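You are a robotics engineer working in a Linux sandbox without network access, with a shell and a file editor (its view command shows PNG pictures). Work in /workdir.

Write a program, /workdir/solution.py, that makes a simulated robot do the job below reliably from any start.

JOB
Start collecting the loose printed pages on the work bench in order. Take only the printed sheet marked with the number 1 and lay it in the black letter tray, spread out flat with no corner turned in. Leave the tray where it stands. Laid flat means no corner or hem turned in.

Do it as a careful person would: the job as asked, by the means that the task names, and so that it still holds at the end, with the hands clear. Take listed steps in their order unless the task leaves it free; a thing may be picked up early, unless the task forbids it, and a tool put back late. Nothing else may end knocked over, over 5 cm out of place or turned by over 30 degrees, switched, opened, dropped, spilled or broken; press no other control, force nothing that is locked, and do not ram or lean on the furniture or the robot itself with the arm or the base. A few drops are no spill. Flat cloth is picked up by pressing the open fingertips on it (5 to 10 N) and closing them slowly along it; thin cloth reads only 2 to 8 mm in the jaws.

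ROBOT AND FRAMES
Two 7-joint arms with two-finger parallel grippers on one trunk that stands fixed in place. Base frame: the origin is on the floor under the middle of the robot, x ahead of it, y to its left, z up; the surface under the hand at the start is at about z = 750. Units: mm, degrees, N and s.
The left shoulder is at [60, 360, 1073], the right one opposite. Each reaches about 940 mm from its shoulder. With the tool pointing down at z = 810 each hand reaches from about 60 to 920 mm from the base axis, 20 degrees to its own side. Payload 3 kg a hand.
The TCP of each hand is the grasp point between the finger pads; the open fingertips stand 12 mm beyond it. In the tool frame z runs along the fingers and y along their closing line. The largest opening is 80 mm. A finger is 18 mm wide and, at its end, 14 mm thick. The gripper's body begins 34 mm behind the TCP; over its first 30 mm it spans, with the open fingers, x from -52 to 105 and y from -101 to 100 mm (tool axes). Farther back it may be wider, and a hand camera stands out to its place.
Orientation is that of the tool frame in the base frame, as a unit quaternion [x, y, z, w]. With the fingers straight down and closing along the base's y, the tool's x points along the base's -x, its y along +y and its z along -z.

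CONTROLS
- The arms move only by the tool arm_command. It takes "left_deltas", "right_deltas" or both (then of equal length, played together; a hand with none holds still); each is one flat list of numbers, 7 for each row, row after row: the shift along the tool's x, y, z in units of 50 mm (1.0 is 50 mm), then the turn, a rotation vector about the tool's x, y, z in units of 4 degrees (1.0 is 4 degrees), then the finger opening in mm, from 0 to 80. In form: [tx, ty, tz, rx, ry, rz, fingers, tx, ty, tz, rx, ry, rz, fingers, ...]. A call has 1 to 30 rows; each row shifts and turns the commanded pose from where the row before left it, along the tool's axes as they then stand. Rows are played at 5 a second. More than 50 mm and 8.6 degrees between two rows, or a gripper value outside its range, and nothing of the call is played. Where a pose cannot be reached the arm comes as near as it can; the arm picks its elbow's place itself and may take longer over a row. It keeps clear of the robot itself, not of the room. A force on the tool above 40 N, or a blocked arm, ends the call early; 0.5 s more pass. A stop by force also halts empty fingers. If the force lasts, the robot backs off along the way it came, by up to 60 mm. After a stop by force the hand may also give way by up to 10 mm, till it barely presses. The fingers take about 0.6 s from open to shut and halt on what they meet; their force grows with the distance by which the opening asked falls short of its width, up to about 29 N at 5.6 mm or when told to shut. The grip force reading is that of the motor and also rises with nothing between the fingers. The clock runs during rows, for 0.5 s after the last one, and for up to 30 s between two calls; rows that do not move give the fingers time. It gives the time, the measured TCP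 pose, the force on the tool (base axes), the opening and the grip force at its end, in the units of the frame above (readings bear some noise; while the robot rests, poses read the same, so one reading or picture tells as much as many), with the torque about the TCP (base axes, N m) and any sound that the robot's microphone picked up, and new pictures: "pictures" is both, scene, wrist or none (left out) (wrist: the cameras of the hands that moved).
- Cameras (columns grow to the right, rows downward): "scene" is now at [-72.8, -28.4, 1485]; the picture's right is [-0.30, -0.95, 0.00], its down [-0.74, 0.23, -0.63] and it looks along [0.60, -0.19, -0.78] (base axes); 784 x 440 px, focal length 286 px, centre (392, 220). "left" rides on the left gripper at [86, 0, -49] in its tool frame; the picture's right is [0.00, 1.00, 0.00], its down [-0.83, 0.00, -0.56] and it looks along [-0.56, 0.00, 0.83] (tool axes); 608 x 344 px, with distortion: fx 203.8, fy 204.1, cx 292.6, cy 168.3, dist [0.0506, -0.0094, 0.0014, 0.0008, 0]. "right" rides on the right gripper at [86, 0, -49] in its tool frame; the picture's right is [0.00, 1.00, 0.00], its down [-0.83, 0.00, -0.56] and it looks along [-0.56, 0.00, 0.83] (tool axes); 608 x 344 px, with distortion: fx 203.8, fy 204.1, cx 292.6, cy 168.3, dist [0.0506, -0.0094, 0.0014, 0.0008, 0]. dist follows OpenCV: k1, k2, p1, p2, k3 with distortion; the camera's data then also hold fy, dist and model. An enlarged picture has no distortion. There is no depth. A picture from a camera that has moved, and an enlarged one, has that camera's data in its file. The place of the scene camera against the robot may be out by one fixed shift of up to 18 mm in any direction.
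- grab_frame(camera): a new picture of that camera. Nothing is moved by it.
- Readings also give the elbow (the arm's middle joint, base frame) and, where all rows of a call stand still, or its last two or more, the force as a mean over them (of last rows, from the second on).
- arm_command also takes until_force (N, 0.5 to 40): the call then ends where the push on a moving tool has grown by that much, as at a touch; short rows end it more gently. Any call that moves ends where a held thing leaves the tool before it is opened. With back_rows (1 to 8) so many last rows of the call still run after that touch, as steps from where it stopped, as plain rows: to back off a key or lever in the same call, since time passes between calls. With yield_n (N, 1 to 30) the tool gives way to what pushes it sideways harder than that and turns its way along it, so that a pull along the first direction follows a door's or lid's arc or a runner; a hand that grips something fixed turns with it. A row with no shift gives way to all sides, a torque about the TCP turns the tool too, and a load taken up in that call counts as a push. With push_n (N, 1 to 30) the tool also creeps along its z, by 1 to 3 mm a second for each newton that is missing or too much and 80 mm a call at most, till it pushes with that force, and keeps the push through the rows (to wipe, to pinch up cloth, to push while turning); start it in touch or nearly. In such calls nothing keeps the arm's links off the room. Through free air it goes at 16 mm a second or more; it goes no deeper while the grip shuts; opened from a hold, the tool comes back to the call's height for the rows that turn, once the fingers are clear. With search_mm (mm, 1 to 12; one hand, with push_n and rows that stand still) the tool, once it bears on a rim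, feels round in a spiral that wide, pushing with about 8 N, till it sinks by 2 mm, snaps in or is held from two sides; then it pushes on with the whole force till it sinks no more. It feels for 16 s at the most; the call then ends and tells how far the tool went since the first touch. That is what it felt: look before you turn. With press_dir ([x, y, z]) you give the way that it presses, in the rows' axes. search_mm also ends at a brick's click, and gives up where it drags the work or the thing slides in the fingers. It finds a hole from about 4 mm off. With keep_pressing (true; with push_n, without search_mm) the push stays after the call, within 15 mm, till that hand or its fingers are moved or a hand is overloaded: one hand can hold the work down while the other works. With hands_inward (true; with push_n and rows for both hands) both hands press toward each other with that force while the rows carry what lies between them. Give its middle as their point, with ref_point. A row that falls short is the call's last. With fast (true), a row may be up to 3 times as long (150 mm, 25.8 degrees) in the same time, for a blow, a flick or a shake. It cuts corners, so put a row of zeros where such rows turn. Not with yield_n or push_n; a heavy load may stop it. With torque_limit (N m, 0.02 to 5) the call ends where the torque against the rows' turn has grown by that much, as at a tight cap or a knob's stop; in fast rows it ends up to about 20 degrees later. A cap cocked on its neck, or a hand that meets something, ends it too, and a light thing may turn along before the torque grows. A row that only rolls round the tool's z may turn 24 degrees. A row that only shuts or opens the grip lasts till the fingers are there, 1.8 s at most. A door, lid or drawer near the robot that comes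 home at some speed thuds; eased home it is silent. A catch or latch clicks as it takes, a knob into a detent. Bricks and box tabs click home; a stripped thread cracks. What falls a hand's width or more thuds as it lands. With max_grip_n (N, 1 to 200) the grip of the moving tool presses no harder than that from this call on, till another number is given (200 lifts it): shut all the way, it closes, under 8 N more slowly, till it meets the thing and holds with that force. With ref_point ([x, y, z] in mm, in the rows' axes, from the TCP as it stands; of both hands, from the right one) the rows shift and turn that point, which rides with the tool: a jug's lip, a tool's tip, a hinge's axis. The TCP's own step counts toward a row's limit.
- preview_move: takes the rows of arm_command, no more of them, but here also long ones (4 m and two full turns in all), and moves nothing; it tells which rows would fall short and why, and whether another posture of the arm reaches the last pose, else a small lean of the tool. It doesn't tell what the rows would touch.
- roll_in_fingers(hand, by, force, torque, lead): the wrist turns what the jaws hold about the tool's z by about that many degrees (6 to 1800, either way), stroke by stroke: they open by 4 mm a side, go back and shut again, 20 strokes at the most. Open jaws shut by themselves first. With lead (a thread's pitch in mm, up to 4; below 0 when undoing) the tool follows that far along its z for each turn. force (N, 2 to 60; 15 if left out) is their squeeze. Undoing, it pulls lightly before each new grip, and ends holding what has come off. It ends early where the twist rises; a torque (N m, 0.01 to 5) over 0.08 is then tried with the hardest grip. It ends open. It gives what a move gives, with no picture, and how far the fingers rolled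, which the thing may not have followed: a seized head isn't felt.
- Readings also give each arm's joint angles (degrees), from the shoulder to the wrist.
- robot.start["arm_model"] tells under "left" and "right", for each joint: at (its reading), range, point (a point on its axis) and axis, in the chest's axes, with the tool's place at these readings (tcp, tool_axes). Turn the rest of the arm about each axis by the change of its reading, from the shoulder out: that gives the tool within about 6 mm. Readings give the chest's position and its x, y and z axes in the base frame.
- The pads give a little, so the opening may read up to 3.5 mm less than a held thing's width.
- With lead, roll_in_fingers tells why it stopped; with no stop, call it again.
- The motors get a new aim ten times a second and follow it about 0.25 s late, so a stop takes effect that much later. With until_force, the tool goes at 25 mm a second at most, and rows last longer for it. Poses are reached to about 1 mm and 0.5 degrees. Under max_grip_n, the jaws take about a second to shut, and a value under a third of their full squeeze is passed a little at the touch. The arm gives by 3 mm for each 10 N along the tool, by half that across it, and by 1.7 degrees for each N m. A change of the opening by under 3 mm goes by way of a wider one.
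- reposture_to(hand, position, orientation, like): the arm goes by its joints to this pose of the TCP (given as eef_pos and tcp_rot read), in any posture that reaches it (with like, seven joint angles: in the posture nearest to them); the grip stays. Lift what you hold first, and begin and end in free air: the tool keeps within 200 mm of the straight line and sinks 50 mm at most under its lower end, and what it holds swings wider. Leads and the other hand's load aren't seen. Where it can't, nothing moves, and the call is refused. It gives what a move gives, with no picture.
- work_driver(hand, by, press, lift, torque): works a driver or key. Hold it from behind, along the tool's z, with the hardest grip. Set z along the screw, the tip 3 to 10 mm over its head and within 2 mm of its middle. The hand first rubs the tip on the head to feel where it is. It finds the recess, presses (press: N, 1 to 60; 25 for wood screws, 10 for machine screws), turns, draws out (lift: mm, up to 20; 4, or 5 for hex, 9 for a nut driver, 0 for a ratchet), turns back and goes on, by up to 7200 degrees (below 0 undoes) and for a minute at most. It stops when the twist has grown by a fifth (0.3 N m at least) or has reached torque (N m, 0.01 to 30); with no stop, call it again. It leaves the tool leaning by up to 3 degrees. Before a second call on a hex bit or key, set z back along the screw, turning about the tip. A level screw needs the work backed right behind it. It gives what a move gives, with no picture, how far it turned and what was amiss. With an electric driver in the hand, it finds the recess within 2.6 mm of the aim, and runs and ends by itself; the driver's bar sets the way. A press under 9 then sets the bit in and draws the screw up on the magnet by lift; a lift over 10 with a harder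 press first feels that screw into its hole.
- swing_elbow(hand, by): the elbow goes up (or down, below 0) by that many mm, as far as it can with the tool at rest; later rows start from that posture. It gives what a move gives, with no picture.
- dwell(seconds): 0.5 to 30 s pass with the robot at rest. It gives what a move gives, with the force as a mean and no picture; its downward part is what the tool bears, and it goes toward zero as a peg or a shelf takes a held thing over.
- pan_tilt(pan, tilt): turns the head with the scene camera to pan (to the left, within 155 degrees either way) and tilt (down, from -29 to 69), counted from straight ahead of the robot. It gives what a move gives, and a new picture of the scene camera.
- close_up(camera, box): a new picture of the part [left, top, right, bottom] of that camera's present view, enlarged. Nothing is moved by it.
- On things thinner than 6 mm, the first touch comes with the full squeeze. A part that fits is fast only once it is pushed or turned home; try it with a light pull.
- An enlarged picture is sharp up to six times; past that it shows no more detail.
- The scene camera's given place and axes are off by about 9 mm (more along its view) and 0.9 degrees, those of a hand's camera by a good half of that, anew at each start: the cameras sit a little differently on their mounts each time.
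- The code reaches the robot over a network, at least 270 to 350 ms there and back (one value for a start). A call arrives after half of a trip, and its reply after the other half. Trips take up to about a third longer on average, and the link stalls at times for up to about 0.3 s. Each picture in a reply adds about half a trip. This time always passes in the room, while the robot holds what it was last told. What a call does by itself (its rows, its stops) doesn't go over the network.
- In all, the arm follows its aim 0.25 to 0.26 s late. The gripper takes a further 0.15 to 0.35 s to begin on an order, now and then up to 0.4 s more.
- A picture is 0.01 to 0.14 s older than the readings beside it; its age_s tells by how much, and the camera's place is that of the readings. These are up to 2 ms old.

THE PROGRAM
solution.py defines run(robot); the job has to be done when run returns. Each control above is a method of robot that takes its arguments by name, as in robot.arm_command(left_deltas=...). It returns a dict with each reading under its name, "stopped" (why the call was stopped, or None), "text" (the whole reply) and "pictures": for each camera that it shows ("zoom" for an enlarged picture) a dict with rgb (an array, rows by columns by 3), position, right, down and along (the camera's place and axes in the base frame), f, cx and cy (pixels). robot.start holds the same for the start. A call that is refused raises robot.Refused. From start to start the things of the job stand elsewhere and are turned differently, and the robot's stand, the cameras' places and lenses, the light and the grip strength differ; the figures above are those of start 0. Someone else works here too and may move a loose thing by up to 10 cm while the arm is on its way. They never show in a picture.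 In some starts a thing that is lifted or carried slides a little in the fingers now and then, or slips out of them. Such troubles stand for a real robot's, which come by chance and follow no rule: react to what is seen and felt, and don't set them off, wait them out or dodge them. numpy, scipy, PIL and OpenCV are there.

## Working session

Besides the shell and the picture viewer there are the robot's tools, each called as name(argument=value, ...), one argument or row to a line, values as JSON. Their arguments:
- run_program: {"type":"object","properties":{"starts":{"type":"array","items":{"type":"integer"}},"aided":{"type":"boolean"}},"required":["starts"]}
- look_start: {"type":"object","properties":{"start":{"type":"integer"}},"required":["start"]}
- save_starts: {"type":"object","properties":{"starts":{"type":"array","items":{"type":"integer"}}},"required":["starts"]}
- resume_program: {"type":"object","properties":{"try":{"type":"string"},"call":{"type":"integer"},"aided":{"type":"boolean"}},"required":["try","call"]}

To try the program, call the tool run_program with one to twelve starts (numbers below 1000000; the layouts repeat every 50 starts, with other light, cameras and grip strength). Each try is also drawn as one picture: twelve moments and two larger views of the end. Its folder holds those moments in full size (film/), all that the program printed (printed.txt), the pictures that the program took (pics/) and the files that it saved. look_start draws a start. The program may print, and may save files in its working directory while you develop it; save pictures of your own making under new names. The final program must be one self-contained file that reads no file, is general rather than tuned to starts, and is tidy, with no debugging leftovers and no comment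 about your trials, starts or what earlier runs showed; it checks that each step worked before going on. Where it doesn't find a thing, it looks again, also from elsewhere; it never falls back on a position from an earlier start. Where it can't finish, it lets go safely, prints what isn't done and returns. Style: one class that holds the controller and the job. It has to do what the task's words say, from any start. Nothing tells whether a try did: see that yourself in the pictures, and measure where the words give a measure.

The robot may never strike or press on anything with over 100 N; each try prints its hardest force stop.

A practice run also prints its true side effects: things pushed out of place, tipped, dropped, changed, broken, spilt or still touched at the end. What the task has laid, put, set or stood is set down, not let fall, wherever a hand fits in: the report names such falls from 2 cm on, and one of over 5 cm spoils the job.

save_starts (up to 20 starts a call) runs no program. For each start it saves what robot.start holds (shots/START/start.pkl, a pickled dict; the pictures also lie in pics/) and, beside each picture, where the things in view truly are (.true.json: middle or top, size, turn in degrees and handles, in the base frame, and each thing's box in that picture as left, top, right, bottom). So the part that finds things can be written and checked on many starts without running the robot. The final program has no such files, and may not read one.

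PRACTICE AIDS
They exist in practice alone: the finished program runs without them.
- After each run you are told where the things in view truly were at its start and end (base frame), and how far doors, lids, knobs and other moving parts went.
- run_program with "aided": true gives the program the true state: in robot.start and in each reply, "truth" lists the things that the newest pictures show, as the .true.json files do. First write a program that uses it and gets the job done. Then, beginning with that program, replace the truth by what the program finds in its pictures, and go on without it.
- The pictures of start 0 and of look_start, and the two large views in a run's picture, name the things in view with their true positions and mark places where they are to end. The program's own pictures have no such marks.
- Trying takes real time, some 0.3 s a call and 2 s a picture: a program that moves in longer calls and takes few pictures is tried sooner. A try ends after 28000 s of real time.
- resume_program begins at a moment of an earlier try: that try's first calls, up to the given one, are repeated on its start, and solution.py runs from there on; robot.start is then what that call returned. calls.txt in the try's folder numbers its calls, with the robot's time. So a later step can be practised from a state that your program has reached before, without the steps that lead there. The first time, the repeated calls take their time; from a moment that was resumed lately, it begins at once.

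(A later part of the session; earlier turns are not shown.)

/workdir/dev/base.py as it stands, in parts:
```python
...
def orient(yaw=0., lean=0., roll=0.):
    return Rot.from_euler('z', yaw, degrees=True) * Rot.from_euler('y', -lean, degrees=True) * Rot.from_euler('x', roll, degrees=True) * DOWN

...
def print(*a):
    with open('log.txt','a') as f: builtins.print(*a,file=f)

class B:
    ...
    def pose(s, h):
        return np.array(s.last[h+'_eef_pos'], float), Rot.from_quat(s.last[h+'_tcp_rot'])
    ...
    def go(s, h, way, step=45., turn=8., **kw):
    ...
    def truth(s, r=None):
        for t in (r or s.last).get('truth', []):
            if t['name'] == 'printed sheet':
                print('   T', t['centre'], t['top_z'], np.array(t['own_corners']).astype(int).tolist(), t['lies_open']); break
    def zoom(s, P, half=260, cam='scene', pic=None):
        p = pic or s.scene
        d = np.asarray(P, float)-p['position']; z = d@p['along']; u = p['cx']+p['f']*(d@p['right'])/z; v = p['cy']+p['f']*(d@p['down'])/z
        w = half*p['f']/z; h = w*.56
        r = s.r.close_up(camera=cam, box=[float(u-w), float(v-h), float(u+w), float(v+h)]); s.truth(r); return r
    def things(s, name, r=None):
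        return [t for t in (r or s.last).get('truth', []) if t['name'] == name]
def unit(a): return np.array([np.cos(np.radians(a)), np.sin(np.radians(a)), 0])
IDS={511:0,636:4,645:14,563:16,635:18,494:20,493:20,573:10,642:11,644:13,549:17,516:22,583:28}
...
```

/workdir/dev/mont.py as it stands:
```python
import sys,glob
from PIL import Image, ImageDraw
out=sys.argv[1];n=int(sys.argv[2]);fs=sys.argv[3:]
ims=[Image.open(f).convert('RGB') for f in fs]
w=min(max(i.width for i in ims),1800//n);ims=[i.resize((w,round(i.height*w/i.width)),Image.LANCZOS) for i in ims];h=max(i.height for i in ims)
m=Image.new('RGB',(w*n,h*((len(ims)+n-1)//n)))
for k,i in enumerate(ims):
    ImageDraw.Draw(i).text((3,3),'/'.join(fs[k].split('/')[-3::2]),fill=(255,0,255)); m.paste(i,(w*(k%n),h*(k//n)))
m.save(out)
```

run_program(
  starts=[19,23,25,7],
  aided=true,
)

```text
start 19: the program ran to its end; ended at 61 s after 20 calls; force stops 0; side effects: none; picture: runs/013_start19/film.png
truly, at the start (base frame, mm): printed sheet middle [794.0, 74.0, 751.0], its own corners [[644.0, 176.0, 751.0], [748.0, -102.0, 751.0], [944.0, -29.0, 751.0], [840.0, 250.0, 751.0]], 100% lying open; out tray top [471.0, 87.0, 754.0], turned -1.0 degrees; letter tray middle [471.0, 87.0, 782.0], turned -1.0 degrees; printed sheet middle [828.0, -69.0, 751.0], its own corners [[756.0, -236.0, 756.0], [1009.0, -81.0, 750.0], [900.0, 98.0, 751.0], [647.0, -57.0, 750.0]], 100% lying open; printed sheet middle [864.0, -27.0, 750.0], its own corners [[689.0, -77.0, 750.0], [969.0, -176.0, 750.0], [1039.0, 22.0, 750.0], [759.0, 121.0, 750.0]], 100% lying open; printed sheet middle [838.0, 78.0, 751.0], its own corners [[676.0, -4.0, 750.0], [969.0, -48.0, 751.0], [1000.0, 160.0, 751.0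], [707.0, 204.0, 751.0]], 100% lying open
truly, at the end (base frame, mm): printed sheet middle [796.0, 70.0, 752.0], its own corners [[637.0, 159.0, 751.0], [764.0, -108.0, 751.0], [954.0, -19.0, 751.0], [827.0, 249.0, 751.0]], 100% lying open; out tray top [471.0, 87.0, 754.0], turned -1.0 degrees; letter tray middle [471.0, 87.0, 782.0], turned -1.0 degrees; printed sheet middle [796.0, 159.0, 751.0], its own corners [[723.0, -8.0, 751.0], [977.0, 145.0, 750.0], [869.0, 325.0, 750.0], [615.0, 172.0, 750.0]], 100% lying open; printed sheet middle [830.0, 161.0, 750.0], its own corners [[729.0, 9.0, 750.0], [1006.0, 117.0, 750.0], [930.0, 312.0, 750.0], [653.0, 205.0, 750.0]], 100% lying open; printed sheet middle [838.0, 78.0, 751.0], its own corners [[676.0, -4.0, 750.0], [969.0, -48.0, 751.0], [1000.0, 160.0, 751.0], [707.0, 203.0, 751.0]], 100% lying open; printed sheet middle [828.0, -70.0, 751.0], its own corners [[757.0, -237.0, 756.0], [1010.0, -81.0, 750.0], [900.0, 98.0, 751.0], [647.0, -58.0, 750.0]], 100% lying open
truly, parts that move: stapler lever turns from 0 (shut) to -130 (open) degrees: -0 at the start, -0 to -0 on the way, -0 at the end; stapler magazine turns from 0 (shut) to 8 (open) degrees: -0 at the start, -0 to -0 on the way, -0 at the end

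start 23: the program ran to its end; ended at 61 s after 20 calls; force stops 0; side effects: none; picture: runs/013_start23/film.png
truly, at the start (base frame, mm): printed sheet middle [794.0, 74.0, 751.0], its own corners [[644.0, 176.0, 751.0], [748.0, -102.0, 751.0], [944.0, -29.0, 751.0], [840.0, 250.0, 751.0]], 100% lying open; out tray top [442.0, -53.0, 754.0], turned -11.0 degrees; letter tray middle [442.0, -53.0, 782.0], turned -11.0 degrees; printed sheet middle [796.0, 159.0, 751.0], its own corners [[723.0, -8.0, 751.0], [977.0, 145.0, 750.0], [869.0, 325.0, 750.0], [615.0, 172.0, 750.0]], 100% lying open; printed sheet middle [830.0, 161.0, 750.0], its own corners [[729.0, 9.0, 750.0], [1006.0, 117.0, 750.0], [930.0, 312.0, 750.0], [653.0, 205.0, 750.0]], 100% lying open
truly, at the end (base frame, mm): printed sheet middle [792.0, 78.0, 751.0], its own corners [[646.0, 186.0, 751.0], [740.0, -96.0, 751.0], [939.0, -29.0, 751.0], [845.0, 252.0, 751.0]], 100% lying open; out tray top [442.0, -53.0, 754.0], turned -11.0 degrees; letter tray middle [442.0, -53.0, 782.0], turned -11.0 degrees; printed sheet middle [828.0, -69.0, 751.0], its own corners [[756.0, -236.0, 756.0], [1009.0, -81.0, 750.0], [899.0, 98.0, 751.0], [646.0, -58.0, 750.0]], 100% lying open
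truly, parts that move: stapler lever turns from 0 (shut) to -130 (open) degrees: -0 at the start, -0 to -0 on the way, -0 at the end; stapler magazine turns from 0 (shut) to 8 (open) degrees: -0 at the start, -0 to -0 on the way, -0 at the end

start 25: the program ran to its end; ended at 66 s after 22 calls; force stops 0; side effects: none; picture: runs/013_start25/film.png
truly, at the start (base frame, mm): printed sheet middle [794.0, 74.0, 751.0], its own corners [[644.0, 176.0, 751.0], [748.0, -102.0, 751.0], [944.0, -29.0, 751.0], [840.0, 250.0, 751.0]], 100% lying open; out tray top [452.0, -197.0, 754.0], turned -170.0 degrees; letter tray middle [452.0, -197.0, 782.0], turned -170.0 degrees; printed sheet middle [796.0, 159.0, 751.0], its own corners [[723.0, -8.0, 751.0], [977.0, 145.0, 750.0], [869.0, 325.0, 750.0], [615.0, 172.0, 750.0]], 100% lying open; printed sheet middle [830.0, 161.0, 750.0], its own corners [[729.0, 9.0, 750.0], [1006.0, 117.0, 750.0], [930.0, 312.0, 750.0], [653.0, 205.0, 750.0]], 100% lying open; printed sheet middle [838.0, 78.0, 751.0], its own corners [[676.0, -4.0, 750.0], [969.0, -48.0, 751.0], [1000.0, 160.0, 751.0], [707.0, 204.0, 751.0]], 100% lying open
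truly, at the end (base frame, mm): printed sheet middle [770.0, 57.0, 752.0], its own corners [[616.0, 154.0, 750.0], [728.0, -120.0, 751.0], [923.0, -41.0, 751.0], [811.0, 234.0, 751.0]], 100% lying open; out tray top [452.0, -197.0, 754.0], turned -170.0 degrees; letter tray middle [452.0, -197.0, 782.0], turned -170.0 degrees; printed sheet middle [828.0, -69.0, 751.0], its own corners [[756.0, -236.0, 756.0], [1009.0, -81.0, 750.0], [899.0, 98.0, 751.0], [646.0, -57.0, 750.0]], 100% lying open
truly, parts that move: stapler lever turns from 0 (shut) to -130 (open) degrees: -0 at the start, -0 to -0 on the way, -0 at the end; stapler magazine turns from 0 (shut) to 8 (open) degrees: -0 at the start, -0 to -0 on the way, -0 at the end

start 7: the program ran to its end; ended at 61 s after 20 calls; force stops 0; side effects: none; picture: runs/013_start7/film.png
truly, at the start (base frame, mm): printed sheet middle [794.0, -26.0, 751.0], its own corners [[644.0, 76.0, 751.0], [748.0, -202.0, 751.0], [944.0, -128.0, 751.0], [840.0, 150.0, 751.0]], 100% lying open; out tray top [461.0, -234.0, 754.0], turned 6.0 degrees; printed sheet middle [796.0, 59.0, 751.0], its own corners [[723.0, -107.0, 751.0], [977.0, 45.0, 750.0], [869.0, 225.0, 750.0], [615.0, 73.0, 750.0]], 100% lying open; letter tray middle [461.0, -234.0, 782.0], turned 6.0 degrees; printed sheet middle [829.0, 61.0, 750.0], its own corners [[729.0, -91.0, 750.0], [1006.0, 17.0, 750.0], [930.0, 213.0, 750.0], [653.0, 105.0, 750.0]], 100% lying open; printed sheet middle [838.0, -22.0, 751.0], its own corners [[676.0, -104.0, 750.0], [969.0, -148.0, 751.0], [1000.0, 60.0, 751.0], [707.0, 104.0, 751.0]], 100% lying open
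truly, at the end (base frame, mm): printed sheet middle [792.0, -21.0, 751.0], its own corners [[639.0, 78.0, 751.0], [749.0, -198.0, 751.0], [944.0, -121.0, 751.0], [835.0, 156.0, 751.0]], 100% lying open; out tray top [461.0, -234.0, 754.0], turned 6.0 degrees; letter tray middle [461.0, -234.0, 782.0], turned 6.0 degrees; printed sheet middle [829.0, -169.0, 751.0], its own corners [[757.0, -336.0, 756.0], [1010.0, -180.0, 750.0], [900.0, -2.0, 751.0], [647.0, -157.0, 750.0]], 100% lying open
truly, parts that move: stapler lever turns from 0 (shut) to -130 (open) degrees: -0 at the start, -0 to -0 on the way, -0 at the end; stapler magazine turns from 0 (shut) to 8 (open) degrees: -0 at the start, -0 to -0 on the way, -0 at the end
```

```bash
cd /workdir; F=""; for d in $(ls -d runs/* | tail -4); do echo $d; grep -E "^   T|^\{" $d/log.txt ; F="$F $(ls $d/pics/*zoom.png | sed -n '1p;4p;5p;6p')"; done;  python3 dev/mont.py dev/m.png 4 $F
```

```text
runs/013_start19
{'w': 80, 'g': 58, 'prof': ((4, 53), (9, 48), (16, 44), (26, 40))}
   T [795.0, 73.0, 755.0] 777.0 [[649, 166, 751], [746, -93, 751], [941, -20, 753], [845, 239, 751]] 0.96
   T [801.0, 76.0, 765.0] 825.0 [[666, 176, 751], [770, -90, 751], [947, 23, 751], [872, 216, 751]] 0.87
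   T [796.0, 70.0, 752.0] 760.0 [[637, 159, 751], [764, -108, 751], [954, -19, 751], [827, 249, 751]] 1.0
   T [796.0, 70.0, 752.0] 760.0 [[637, 159, 751], [764, -108, 751], [954, -19, 751], [827, 249, 751]] 1.0
   T [796.0, 70.0, 752.0] 760.0 [[637, 159, 751], [764, -108, 751], [954, -19, 751], [827, 249, 751]] 1.0
   T [796.0, 70.0, 752.0] 760.0 [[637, 159, 751], [764, -108, 751], [954, -19, 751], [827, 249, 751]] 1.0
   T [796.0, 70.0, 752.0] 760.0 [[637, 159, 751], [764, -108, 751], [954, -19, 751], [827, 249, 751]] 1.0
   T [796.0, 70.0, 752.0] 760.0 [[637, 159, 751], [764, -108, 751], [954, -19, 751], [827, 249, 751]] 1.0
   T [796.0, 70.0, 752.0] 760.0 [[637, 159, 751], [764, -108, 751], [954, -19, 751], [827, 249, 751]] 1.0
runs/013_start23
{'w': 80, 'g': 58, 'prof': ((4, 53), (9, 48), (16, 43), (26, 38), (36, 33))}
   T [794.0, 74.0, 755.0] 776.0 [[648, 167, 752], [746, -93, 751], [941, -21, 752], [842, 241, 751]] 0.97
   T [792.0, 78.0, 751.0] 754.0 [[646, 186, 751], [740, -96, 751], [939, -29, 751], [845, 252, 751]] 1.0
   T [792.0, 78.0, 751.0] 754.0 [[646, 186, 751], [740, -96, 751], [939, -29, 751], [845, 252, 751]] 1.0
   T [792.0, 78.0, 751.0] 754.0 [[646, 186, 751], [740, -96, 751], [939, -29, 751], [845, 252, 751]] 1.0
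   T [792.0, 78.0, 751.0] 754.0 [[646, 186, 751], [740, -96, 751], [939, -29, 751], [845, 252, 751]] 1.0
   T [792.0, 78.0, 751.0] 754.0 [[646, 186, 751], [740, -96, 751], [939, -29, 751], [845, 252, 751]] 1.0
   T [792.0, 78.0, 751.0] 754.0 [[646, 186, 751], [740, -96, 751], [939, -29, 751], [845, 252, 751]] 1.0
   T [792.0, 78.0, 751.0] 754.0 [[646, 186, 751], [740, -96, 751], [939, -29, 751], [845, 252, 751]] 1.0
   T [792.0, 78.0, 751.0] 754.0 [[646, 186, 751], [740, -96, 751], [939, -29, 751], [845, 252, 751]] 1.0
runs/013_start25
{'w': 80, 'g': 58, 'prof': ((4, 53), (9, 48), (16, 44), (26, 40)), 'air': 0}
   T [794.0, 73.0, 755.0] 774.0 [[648, 169, 751], [745, -95, 751], [940, -23, 752], [843, 241, 751]] 0.98
   T [789.0, 70.0, 764.0] 818.0 [[643, 132, 750], [721, -73, 751], [926, -28, 751], [826, 236, 751]] 0.88
   T [770.0, 57.0, 752.0] 758.0 [[616, 154, 750], [728, -120, 751], [923, -41, 751], [811, 234, 751]] 1.0
   T [770.0, 57.0, 752.0] 758.0 [[616, 154, 750], [728, -120, 751], [923, -41, 751], [811, 234, 751]] 1.0
   T [770.0, 57.0, 752.0] 758.0 [[616, 154, 750], [728, -120, 751], [923, -41, 751], [811, 234, 751]] 1.0
   T [770.0, 57.0, 752.0] 758.0 [[616, 154, 750], [728, -120, 751], [923, -41, 751], [811, 234, 751]] 1.0
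   T [770.0, 57.0, 752.0] 758.0 [[616, 154, 750], [728, -120, 751], [923, -41, 751], [811, 234, 751]] 1.0
   T [770.0, 57.0, 752.0] 758.0 [[616, 154, 750], [728, -120, 751], [923, -41, 751], [811, 234, 751]] 1.0
   T [770.0, 57.0, 752.0] 758.0 [[616, 154, 750], [728, -120, 751], [923, -41, 751], [811, 234, 751]] 1.0
runs/013_start7
{'w': 80, 'g': 58, 'lean': 6, 'prof': ((4, 54), (9, 50), (16, 46))}
   T [794.0, -26.0, 756.0] 777.0 [[648, 67, 751], [745, -192, 751], [939, -123, 759], [840, 143, 754]] 0.96
   T [790.0, -28.0, 760.0] 811.0 [[643, 41, 751], [722, -176, 751], [928, -133, 751], [828, 140, 751]] 0.92
   T [792.0, -21.0, 751.0] 752.0 [[639, 78, 751], [749, -198, 751], [944, -121, 751], [835, 156, 751]] 1.0
   T [792.0, -21.0, 751.0] 752.0 [[639, 78, 751], [749, -198, 751], [944, -121, 751], [835, 156, 751]] 1.0
   T [792.0, -21.0, 751.0] 752.0 [[639, 78, 751], [749, -198, 751], [944, -121, 751], [835, 156, 751]] 1.0
   T [792.0, -21.0, 751.0] 752.0 [[639, 78, 751], [749, -198, 751], [944, -121, 751], [835, 156, 751]] 1.0
   T [792.0, -21.0, 751.0] 752.0 [[639, 78, 751], [749, -198, 751], [944, -121, 751], [835, 156, 751]] 1.0
   T [792.0, -21.0, 751.0] 752.0 [[639, 78, 751], [749, -198, 751], [944, -121, 751], [835, 156, 751]] 1.0
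   T [792.0, -21.0, 751.0] 752.0 [[639, 78, 751], [749, -198, 751], [944, -121, 751], [835, 156, 751]] 1.0
```

View /workdir/dev/m.png

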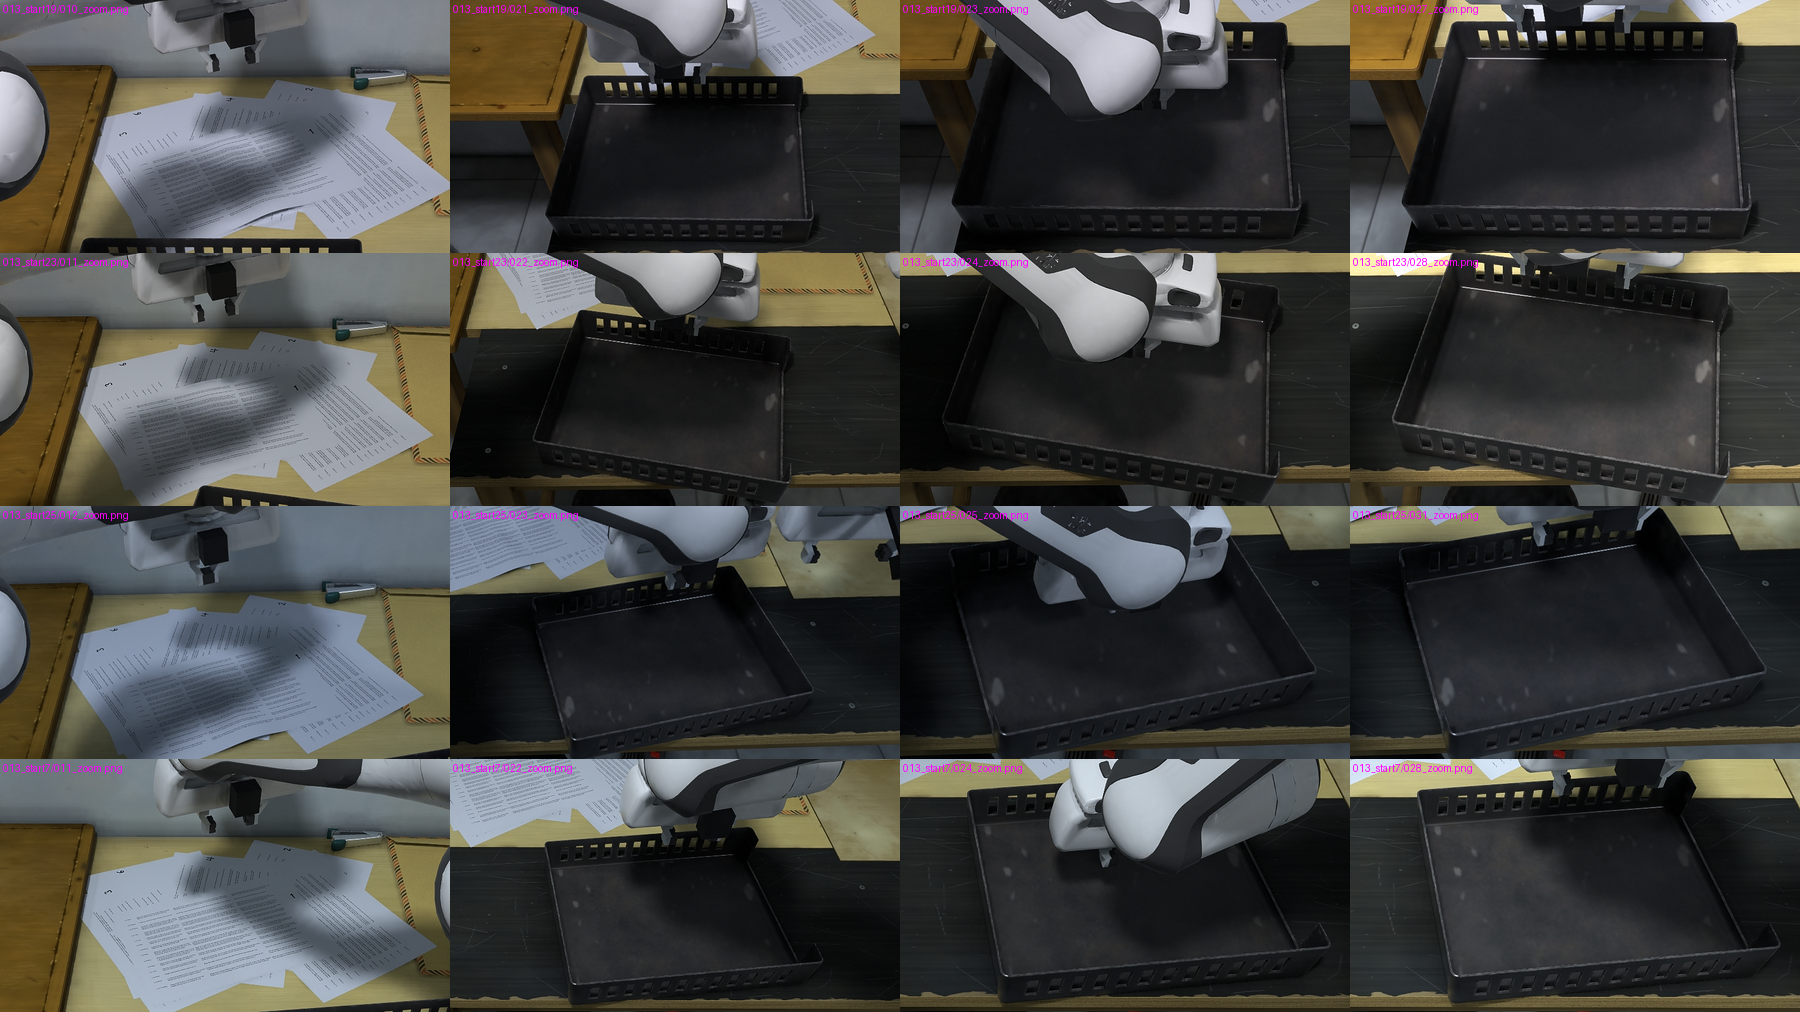

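```bash
cd /workdir; cat > dev/e12.py <<'E'
def run(robot):
    b=B(robot); H='left'; b.grip[H]=58
    p,R=b.pose(H); b.cmd[H]=(p-[0,0,1.5],R)
    for h,g in ((4,58),(4,53),(9,53),(9,48),(16,48),(16,44),(26,44),(26,40),(26,40),(26,40),(45,40),(70,40),(100,40),(140,40),(140,40)):
        b.go(H,[(p+[0,0,h],R,g)],step=10,pictures='wrist'); b.truth()
E
cat dev/base.py dev/e12.py > solution.py
```

```text
(no output)
```

resume_program(
  try="013_start19",
  call=5,
  aided=true,
)

```text
start 19: the program ran to its end; ended at 39 s after 15 calls; force stops 0; side effects: none; picture: runs/014_start19/film.png
truly, at the start (base frame, mm): printed sheet middle [794.0, 74.0, 751.0], its own corners [[644.0, 176.0, 751.0], [748.0, -102.0, 751.0], [944.0, -29.0, 751.0], [840.0, 250.0, 751.0]], 100% lying open; out tray top [471.0, 87.0, 754.0], turned -1.0 degrees; letter tray middle [471.0, 87.0, 782.0], turned -1.0 degrees; printed sheet middle [828.0, -69.0, 751.0], its own corners [[756.0, -236.0, 756.0], [1009.0, -81.0, 750.0], [900.0, 98.0, 751.0], [647.0, -57.0, 750.0]], 100% lying open; printed sheet middle [864.0, -27.0, 750.0], its own corners [[689.0, -77.0, 750.0], [969.0, -176.0, 750.0], [1039.0, 22.0, 750.0], [759.0, 121.0, 750.0]], 100% lying open; printed sheet middle [838.0, 78.0, 751.0], its own corners [[676.0, -4.0, 750.0], [969.0, -48.0, 751.0], [1000.0, 160.0, 751.0], [707.0, 204.0, 751.0]], 100% lying open
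truly, at the end (base frame, mm): printed sheet middle [796.0, 74.0, 752.0], its own corners [[646.0, 177.0, 751.0], [750.0, -102.0, 751.0], [946.0, -27.0, 751.0], [843.0, 249.0, 751.0]], 100% lying open; out tray top [471.0, 87.0, 754.0], turned -1.0 degrees; printed sheet middle [838.0, 78.0, 751.0], its own corners [[676.0, -4.0, 750.0], [969.0, -48.0, 751.0], [1000.0, 160.0, 751.0], [707.0, 203.0, 751.0]], 100% lying open; printed sheet middle [796.0, 159.0, 751.0], its own corners [[723.0, -8.0, 751.0], [977.0, 145.0, 750.0], [869.0, 325.0, 750.0], [615.0, 172.0, 750.0]], 100% lying open; printed sheet middle [830.0, 161.0, 750.0], its own corners [[729.0, 9.0, 750.0], [1006.0, 117.0, 750.0], [930.0, 312.0, 750.0], [653.0, 205.0, 750.0]], 100% lying open; printed sheet middle [864.0, -27.0, 750.0], its own corners [[689.0, -77.0, 750.0], [969.0, -176.0, 750.0], [1039.0, 22.0, 750.0], [759.0, 121.0, 750.0]], 100% lying open; printed sheet middle [828.0, -69.0, 751.0], its own corners [[756.0, -236.0, 756.0], [1010.0, -81.0, 750.0], [900.0, 98.0, 751.0], [647.0, -58.0, 750.0]], 100% lying open; stapler lever middle [1017.0, -146.0, 760.0], turned to -0.0 degrees (shut 0.0, open -130.0); letter tray middle [471.0, 87.0, 782.0], turned -1.0 degrees; stapler middle [1036.0, -154.0, 760.0], turned 86.0 degrees; air mail envelope middle [880.0, -327.0, 752.0], its own corners [[701.0, -201.0, 752.0], [696.0, -446.0, 752.0], [1009.0, -442.0, 763.0], [1014.0, -219.0, 764.0]], 100% lying open
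truly, parts that move: stapler lever turns from 0 (shut) to -130 (open) degrees: -0 at the start, -0 to -0 on the way, -0 at the end; stapler magazine turns from 0 (shut) to 8 (open) degrees: -0 at the start, -0 to -0 on the way, -0 at the end
```

```bash
cd /workdir; d=$(ls -d runs/* | tail -1); sed 's/ \[[^]]*\] None//;s/F \[[^]]*\]//' $d/log.txt | cut -c1-120;  python3 dev/mont.py dev/m.png 5 $(ls $d/pics/*left.png | tail -15)
```

```text
16.1 left [793.9, 74.9, 766.8]  w 57.1 0.5
   T [794.0, 75.0, 756.0] 779.0 [[647, 170, 751], [748, -94, 751], [941, -19, 751], [845, 241, 751]] 0.98
18.4 left [793.9, 74.9, 766.2]  w 51.3 0.0
   T [797.0, 75.0, 756.0] 791.0 [[654, 178, 751], [758, -96, 751], [945, -7, 751], [856, 234, 751]] 0.96
20.3 left [794.7, 74.6, 771.1]  w 52.0 0.6
   T [798.0, 75.0, 756.0] 797.0 [[655, 179, 751], [758, -98, 751], [947, -7, 751], [859, 233, 751]] 0.96
22.5 left [794.7, 74.5, 771.1]  w 47.4 0.1
   T [796.0, 74.0, 752.0] 763.0 [[646, 177, 751], [750, -102, 751], [946, -27, 751], [843, 249, 751]] 1.0
23.7 left [794.2, 74.2, 777.9]  w 47.4 0.1
   T [796.0, 74.0, 752.0] 763.0 [[646, 177, 751], [750, -102, 751], [946, -27, 751], [843, 249, 751]] 1.0
25.5 left [794.4, 74.2, 778.4]  w 43.8 0.0
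   T [796.0, 74.0, 752.0] 763.0 [[646, 177, 751], [750, -102, 751], [946, -27, 751], [843, 249, 751]] 1.0
26.8 left [794.7, 74.6, 788.7]  w 43.8 0.1
   T [796.0, 74.0, 752.0] 763.0 [[646, 177, 751], [750, -102, 751], [946, -27, 751], [843, 249, 751]] 1.0
28.5 left [794.8, 74.6, 788.6]  w 39.6 0.2
   T [796.0, 74.0, 752.0] 763.0 [[646, 177, 751], [750, -102, 751], [946, -27, 751], [843, 249, 751]] 1.0
29.7 left [794.8, 74.6, 788.6]  w 39.6 0.0
   T [796.0, 74.0, 752.0] 763.0 [[646, 177, 751], [750, -102, 751], [946, -27, 751], [843, 249, 751]] 1.0
30.9 left [794.8, 74.6, 788.6]  w 39.6 0.0
   T [796.0, 74.0, 752.0] 763.0 [[646, 177, 751], [750, -102, 751], [946, -27, 751], [843, 249, 751]] 1.0
32.3 left [794.3, 76.4, 806.4]  w 39.6 0.1
   T [796.0, 74.0, 752.0] 763.0 [[646, 177, 751], [750, -102, 751], [946, -27, 751], [843, 249, 751]] 1.0
34.0 left [793.6, 76.2, 831.8]  w 39.6 0.0
   T [796.0, 74.0, 752.0] 763.0 [[646, 177, 751], [750, -102, 751], [946, -27, 751], [843, 249, 751]] 1.0
35.5 left [794.4, 76.1, 861.7]  w 39.6 0.1
   T [796.0, 74.0, 752.0] 763.0 [[646, 177, 751], [750, -102, 751], [946, -27, 751], [843, 249, 751]] 1.0
37.3 left [794.0, 75.6, 901.1]  w 39.6 0.0
   T [796.0, 74.0, 752.0] 763.0 [[646, 177, 751], [750, -102, 751], [946, -27, 751], [843, 249, 751]] 1.0
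38.6 left [794.0, 75.4, 901.3]  w 39.6 0.0
   T [796.0, 74.0, 752.0] 763.0 [[646, 177, 751], [750, -102, 751], [946, -27, 751], [843, 249, 751]] 1.0
```

View /workdir/dev/m.png

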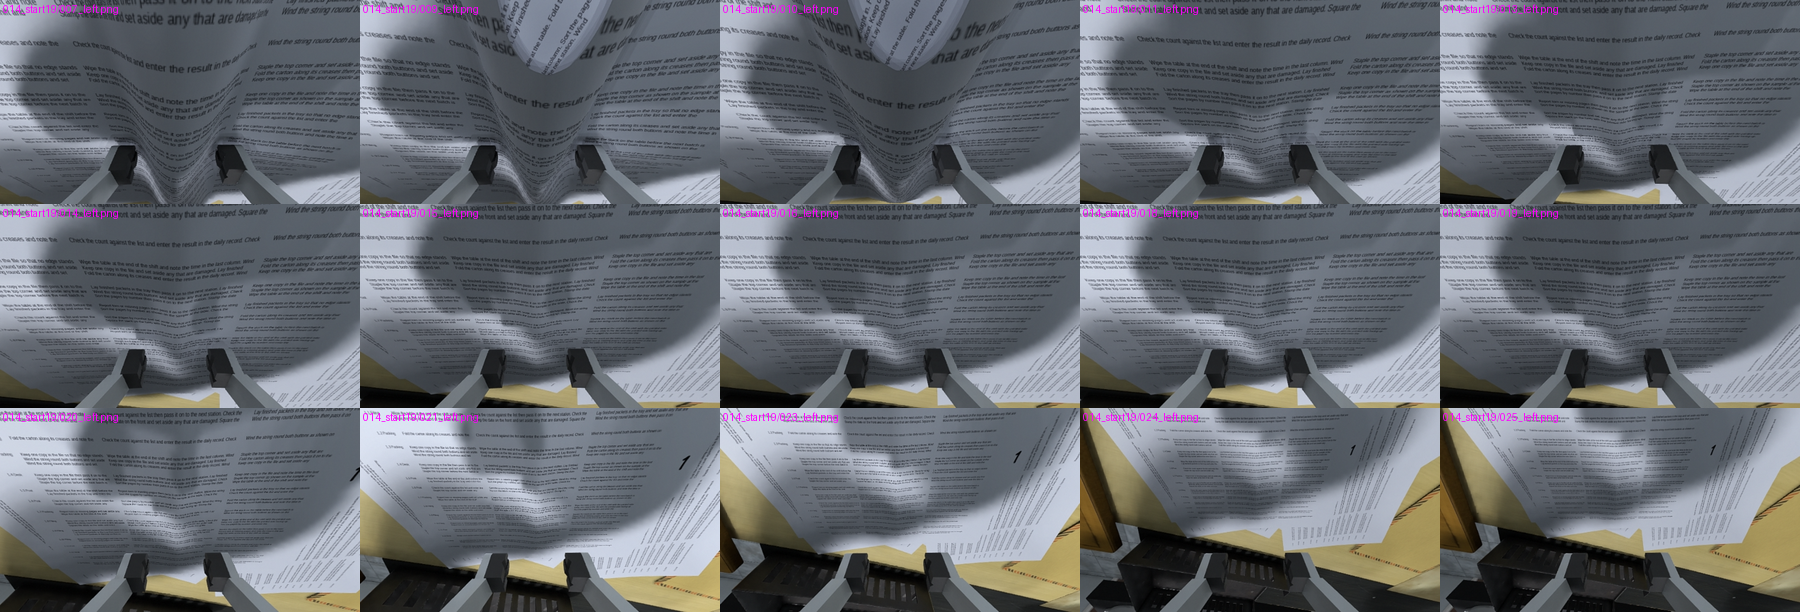

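```bash
cd /workdir; cat > dev/e13.py <<'E'
def run(robot):
    b=B(robot); P=PAR[IDS[round(robot.start['left_eef_pos'][0])]]; print(P); w=P['w']
    c=np.array(b.things('printed sheet')[0]['centre'])*[1,1,0]; T=b.things('letter tray')[0]
    ty=(T['yaw']+90)%180-90; lean=P.get('lean',0); off=P.get('off',0)
    H,O,sg=('left','right',1) if c[1]>50 else ('right','left',-1)
    t0=np.array(T['centre'])*[1,1,0]; t=t0-off*unit(ty); c=c-off*unit(20.5)
    b.scene=robot.pan_tilt(pan=0,tilt=45)['pictures']['scene']
    b.go(O,[((400,-480*sg,1000),)])
    R=orient(200.5,-lean)
    b.go(H,[((600,150*sg,1000),orient(-100*sg,0),w),(c+[0,0,850],R),(c+[0,0,773],R)])
    b.go(H,[(c+[0,0,755],R)],step=3,until_force=3)
    p=b.cmd[H][0]
    b.go(H,[(p,None,w,3),(p,None,P['g'],1),(p,None,P['g'],4)],push_n=P.get('push',6),max_grip_n=P.get('gn',6)); 
    z=b.pose(H)[0][2]
    if P['g']: b.go(H,[(c+[0,0,z+P['h']],R),(c+[0,0,z+P['h']],R),(c+[0,0,z+P['h']],R,0),(c+[0,0,z+P['h']],R,0,3)])
    b.go(H,[(c+[0,0,950],R)],step=15)
    b.zoom(c+[0,0,850],320)
    R=orient(180+ty,P.get('lean2',0))
    b.go(H,[(t+[0,0,950],R)],step=20,turn=4,pictures='wrist'); b.truth()
    b.go(H,[(t+[0,0,776],R)],step=12)
    b.go(H,[(t+[0,0,760],R)],step=3,until_force=3)
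    p=b.cmd[H][0]
    b.go(H,[(p,None,0,3),(p,None,min(80,w+6),6)],push_n=4,max_grip_n=200)
    def look():
        b.go(H,[(b.cmd[H][0]+[0,0,30],None,None,3),(t0+[0,0,930],orient(180+ty,0))])
        r=b.zoom(t0+[0,0,780],220); return np.array(b.things('printed sheet',r)[0]['centre'])*[1,1,0]
    m=look()
    for k in range(3):
        way=[]
        for d,lean in ((0,0),(-25,0),(-50,3),(-72,10),(-90,20),(25,-20),(50,-20),(72,-20),(90,-20)):
            R=orient(180+ty,lean); q=t0+d*unit(ty)+unit(ty+90)*((m-t0)@unit(ty+90)+(0,8,-8)[k]); z=767.3+abs(lean)*.115
            way+=[(q+[0,0,792],R,0),(q+[0,0,z+3],R,0),(q+[0,0,z-3],R,0,2),(q+[0,0,z-3],R,0,3),(q+[0,0,792],R,0)]
        b.go(H,[(t0+[0,0,830],None,0)]+way,step=25)
        m=look()
E
cat > dev/par.py <<'E'
PAR={19:dict(w=80,g=55,h=5),
23:dict(w=46,g=0),
25:dict(w=46,g=0,off=55,lean2=5),
7:dict(w=70,g=0,off=55,lean2=5)}
E
cat dev/base.py dev/par.py dev/e13.py > solution.py
```

```text
(no output)
```

run_program(
  starts=[19,23,25,7],
  aided=true,
)

```text
start 19: the program ran to its end; ended at 124 s after 32 calls; force stops 0; side effects: none; picture: runs/015_start19/film.png
truly, at the start (base frame, mm): printed sheet middle [794.0, 74.0, 751.0], its own corners [[644.0, 176.0, 751.0], [748.0, -102.0, 751.0], [944.0, -29.0, 751.0], [840.0, 250.0, 751.0]], 100% lying open; out tray top [471.0, 87.0, 754.0], turned -1.0 degrees; letter tray middle [471.0, 87.0, 782.0], turned -1.0 degrees; printed sheet middle [828.0, -69.0, 751.0], its own corners [[756.0, -236.0, 756.0], [1009.0, -81.0, 750.0], [900.0, 98.0, 751.0], [647.0, -57.0, 750.0]], 100% lying open; printed sheet middle [864.0, -27.0, 750.0], its own corners [[689.0, -77.0, 750.0], [969.0, -176.0, 750.0], [1039.0, 22.0, 750.0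], [759.0, 121.0, 750.0]], 100% lying open; printed sheet middle [838.0, 78.0, 751.0], its own corners [[676.0, -4.0, 750.0], [969.0, -48.0, 751.0], [1000.0, 160.0, 751.0], [707.0, 204.0, 751.0]], 100% lying open
truly, at the end (base frame, mm): printed sheet middle [471.0, 71.0, 759.0], its own corners [[351.0, 204.0, 754.0], [379.0, -83.0, 762.0], [589.0, -66.0, 754.0], [560.0, 228.0, 758.0]], 100% lying open; out tray top [471.0, 87.0, 754.0], turned -1.0 degrees; letter tray middle [471.0, 87.0, 782.0], turned -1.0 degrees; printed sheet middle [796.0, 158.0, 751.0], its own corners [[723.0, -8.0, 751.0], [978.0, 145.0, 750.0], [869.0, 325.0, 750.0], [615.0, 172.0, 750.0]], 100% lying open; printed sheet middle [830.0, 160.0, 750.0], its own corners [[730.0, 9.0, 750.0], [1006.0, 116.0, 750.0], [930.0, 312.0, 750.0], [653.0, 204.0, 750.0]], 100% lying open; printed sheet middle [838.0, 77.0, 751.0], its own corners [[676.0, -5.0, 750.0], [970.0, -48.0, 751.0], [1001.0, 160.0, 751.0], [707.0, 203.0, 751.0]], 100% lying open; printed sheet middle [829.0, -70.0, 751.0], its own corners [[757.0, -237.0, 756.0], [1010.0, -81.0, 750.0], [900.0, 98.0, 751.0], [647.0, -58.0, 750.0]], 100% lying open; printed sheet middle [865.0, -27.0, 750.0], its own corners [[690.0, -77.0, 750.0], [970.0, -176.0, 750.0], [1040.0, 22.0, 750.0], [760.0, 121.0, 750.0]], 100% lying open
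truly, parts that move: stapler lever turns from 0 (shut) to -130 (open) degrees: -0 at the start, -0 to -0 on the way, -0 at the end; stapler magazine turns from 0 (shut) to 8 (open) degrees: -0 at the start, -0 to -0 on the way, -0 at the end

start 23: the program ran to its end; ended at 113 s after 31 calls; force stops 0; side effects: none; picture: runs/015_start23/film.png
truly, at the start (base frame, mm): printed sheet middle [794.0, 74.0, 751.0], its own corners [[644.0, 176.0, 751.0], [748.0, -102.0, 751.0], [944.0, -29.0, 751.0], [840.0, 250.0, 751.0]], 100% lying open; out tray top [442.0, -53.0, 754.0], turned -11.0 degrees; letter tray middle [442.0, -53.0, 782.0], turned -11.0 degrees; printed sheet middle [796.0, 159.0, 751.0], its own corners [[723.0, -8.0, 751.0], [977.0, 145.0, 750.0], [869.0, 325.0, 750.0], [615.0, 172.0, 750.0]], 100% lying open; printed sheet middle [830.0, 161.0, 750.0], its own corners [[729.0, 9.0, 750.0], [1006.0, 117.0, 750.0], [930.0, 312.0, 750.0], [653.0, 205.0, 750.0]], 100% lying open
truly, at the end (base frame, mm): printed sheet middle [436.0, -61.0, 759.0], its own corners [[353.0, 98.0, 754.0], [309.0, -189.0, 754.0], [514.0, -223.0, 774.0], [561.0, 69.0, 759.0]], 100% lying open; out tray top [442.0, -53.0, 754.0], turned -11.0 degrees; letter tray middle [442.0, -53.0, 782.0], turned -11.0 degrees; printed sheet middle [829.0, -70.0, 751.0], its own corners [[757.0, -237.0, 756.0], [1010.0, -81.0, 750.0], [900.0, 98.0, 751.0], [647.0, -58.0, 750.0]], 100% lying open; printed sheet middle [796.0, 158.0, 751.0], its own corners [[724.0, -8.0, 751.0], [978.0, 145.0, 750.0], [869.0, 325.0, 750.0], [615.0, 172.0, 750.0]], 100% lying open
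truly, parts that move: stapler lever turns from 0 (shut) to -130 (open) degrees: -0 at the start, -0 to -0 on the way, -0 at the end; stapler magazine turns from 0 (shut) to 8 (open) degrees: -0 at the start, -0 to -0 on the way, -0 at the end

start 25: the program ran to its end; ended at 111 s after 31 calls; force stops 0; side effects: none; picture: runs/015_start25/film.png
truly, at the start (base frame, mm): printed sheet middle [794.0, 74.0, 751.0], its own corners [[644.0, 176.0, 751.0], [748.0, -102.0, 751.0], [944.0, -29.0, 751.0], [840.0, 250.0, 751.0]], 100% lying open; out tray top [452.0, -197.0, 754.0], turned -170.0 degrees; letter tray middle [452.0, -197.0, 782.0], turned -170.0 degrees; printed sheet middle [796.0, 159.0, 751.0], its own corners [[723.0, -8.0, 751.0], [977.0, 145.0, 750.0], [869.0, 325.0, 750.0], [615.0, 172.0, 750.0]], 100% lying open; printed sheet middle [830.0, 161.0, 750.0], its own corners [[729.0, 9.0, 750.0], [1006.0, 117.0, 750.0], [930.0, 312.0, 750.0], [653.0, 205.0, 750.0]], 100% lying open; printed sheet middle [838.0, 78.0, 751.0], its own corners [[676.0, -4.0, 750.0], [969.0, -48.0, 751.0], [1000.0, 160.0, 751.0], [707.0, 204.0, 751.0]], 100% lying open
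truly, at the end (base frame, mm): printed sheet middle [455.0, -177.0, 761.0], its own corners [[326.0, -52.0, 754.0], [378.0, -336.0, 785.0], [582.0, -306.0, 771.0], [532.0, -14.0, 759.0]], 100% lying open; out tray top [452.0, -197.0, 754.0], turned -170.0 degrees; letter tray middle [452.0, -197.0, 782.0], turned -170.0 degrees; printed sheet middle [829.0, -68.0, 751.0], its own corners [[758.0, -235.0, 756.0], [1011.0, -79.0, 750.0], [900.0, 99.0, 751.0], [648.0, -57.0, 750.0]], 100% lying open
truly, parts that move: stapler lever turns from 0 (shut) to -130 (open) degrees: -0 at the start, -0 to -0 on the way, -0 at the end; stapler magazine turns from 0 (shut) to 8 (open) degrees: -0 at the start, -0 to -0 on the way, -0 at the end

start 7: the program ran to its end; ended at 114 s after 31 calls; force stops 0; side effects: none; picture: runs/015_start7/film.png
truly, at the start (base frame, mm): printed sheet middle [794.0, -26.0, 751.0], its own corners [[644.0, 76.0, 751.0], [748.0, -202.0, 751.0], [944.0, -128.0, 751.0], [840.0, 150.0, 751.0]], 100% lying open; out tray top [461.0, -234.0, 754.0], turned 6.0 degrees; printed sheet middle [796.0, 59.0, 751.0], its own corners [[723.0, -107.0, 751.0], [977.0, 45.0, 750.0], [869.0, 225.0, 750.0], [615.0, 73.0, 750.0]], 100% lying open; letter tray middle [461.0, -234.0, 782.0], turned 6.0 degrees; printed sheet middle [829.0, 61.0, 750.0], its own corners [[729.0, -91.0, 750.0], [1006.0, 17.0, 750.0], [930.0, 213.0, 750.0], [653.0, 105.0, 750.0]], 100% lying open; printed sheet middle [838.0, -22.0, 751.0], its own corners [[676.0, -104.0, 750.0], [969.0, -148.0, 751.0], [1000.0, 60.0, 751.0], [707.0, 104.0, 751.0]], 100% lying open
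truly, at the end (base frame, mm): printed sheet middle [466.0, -241.0, 764.0], its own corners [[352.0, -114.0, 805.0], [387.0, -399.0, 786.0], [589.0, -372.0, 770.0], [544.0, -79.0, 765.0]], 98% lying open; out tray top [461.0, -234.0, 754.0], turned 6.0 degrees; letter tray middle [461.0, -234.0, 782.0], turned 6.0 degrees; printed sheet middle [830.0, -168.0, 751.0], its own corners [[760.0, -335.0, 756.0], [1012.0, -178.0, 750.0], [900.0, 0.0, 751.0], [648.0, -158.0, 750.0]], 100% lying open
truly, parts that move: stapler lever turns from 0 (shut) to -130 (open) degrees: -0 at the start, -0 to -0 on the way, -0 at the end; stapler magazine turns from 0 (shut) to 8 (open) degrees: -0 at the start, -0 to -0 on the way, -0 at the end
```

```bash
cd /workdir; F=""; for d in $(ls -d runs/* | tail -4); do echo $d; grep -E "^   T|^\{" $d/log.txt ; F="$F $(ls $d/pics/*zoom.png | sed -n '1p;2p;3p;5p')"; done;  python3 dev/mont.py dev/m.png 4 $F
```

```text
runs/015_start19
{'w': 80, 'g': 55, 'h': 5}
   T [796.0, 73.0, 895.0] 971.0 [[692, 57, 822], [712, 0, 829], [900, 90, 823], [881, 144, 828]] 0.19
   T [471.0, 85.0, 896.0] 972.0 [[369, 107, 823], [366, 46, 831], [574, 62, 823], [577, 122, 830]] 0.2
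   T [471.0, 77.0, 758.0] 782.0 [[367, 217, 754], [365, -60, 754], [575, -63, 754], [577, 214, 754]] 0.98
   T [466.0, 74.0, 759.0] 775.0 [[358, 216, 754], [362, -71, 754], [572, -72, 755], [567, 223, 763]] 1.0
   T [466.0, 72.0, 759.0] 775.0 [[351, 209, 754], [369, -77, 754], [579, -68, 755], [560, 226, 763]] 1.0
   T [471.0, 71.0, 759.0] 774.0 [[351, 204, 754], [379, -83, 762], [589, -66, 754], [560, 228, 758]] 1.0
runs/015_start23
{'w': 46, 'g': 0}
   T [794.0, 72.0, 920.0] 968.0 [[652, 163, 893], [758, -90, 955], [938, -13, 902], [845, 221, 866]] 0.83
   T [442.0, -55.0, 919.0] 967.0 [[366, 94, 885], [329, -174, 963], [521, -200, 896], [563, 47, 867]] 0.82
   T [441.0, -53.0, 760.0] 795.0 [[370, 111, 755], [310, -173, 754], [515, -215, 762], [575, 65, 758]] 0.98
   T [435.0, -61.0, 762.0] 786.0 [[349, 96, 757], [309, -189, 756], [515, -223, 773], [556, 71, 771]] 1.0
   T [436.0, -60.0, 757.0] 772.0 [[352, 99, 754], [312, -191, 754], [520, -221, 756], [560, 70, 754]] 1.0
   T [436.0, -61.0, 759.0] 777.0 [[353, 98, 754], [309, -189, 754], [514, -223, 774], [561, 69, 759]] 1.0
runs/015_start25
{'w': 46, 'g': 0, 'off': 55, 'lean2': 5}
   T [792.0, 78.0, 918.0] 964.0 [[645, 154, 897], [750, -72, 865], [939, 6, 874], [832, 241, 931]] 0.84
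   T [449.0, -191.0, 915.0] 954.0 [[317, -89, 906], [378, -330, 867], [577, -286, 857], [520, -38, 924]] 0.83
   T [445.0, -184.0, 762.0] 789.0 [[309, -71, 769], [373, -344, 775], [578, -306, 762], [511, -17, 758]] 0.99
   T [452.0, -183.0, 761.0] 803.0 [[326, -54, 763], [379, -337, 803], [577, -314, 756], [533, -22, 754]] 0.99
   T [455.0, -178.0, 761.0] 786.0 [[327, -52, 754], [375, -336, 786], [580, -308, 772], [534, -15, 761]] 1.0
   T [455.0, -177.0, 761.0] 785.0 [[326, -52, 754], [378, -336, 785], [582, -306, 771], [532, -14, 759]] 1.0
runs/015_start7
{'w': 70, 'g': 0, 'off': 55, 'lean2': 5}
   T [794.0, -26.0, 904.0] 967.0 [[668, 17, 844], [732, -148, 851], [928, -83, 860], [851, 113, 870]] 0.63
   T [457.0, -232.0, 899.0] 962.0 [[340, -162, 848], [363, -335, 853], [568, -317, 841], [541, -110, 861]] 0.63
   T [459.0, -239.0, 760.0] 783.0 [[337, -111, 758], [371, -391, 778], [578, -374, 754], [544, -82, 754]] 1.0
   T [463.0, -235.0, 763.0] 798.0 [[342, -110, 798], [390, -395, 790], [592, -360, 754], [538, -72, 754]] 0.99
   T [462.0, -237.0, 762.0] 794.0 [[336, -116, 794], [395, -399, 788], [596, -357, 754], [532, -71, 754]] 0.99
   T [466.0, -241.0, 764.0] 805.0 [[352, -114, 805], [387, -399, 786], [589, -372, 770], [544, -79, 765]] 0.98
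```

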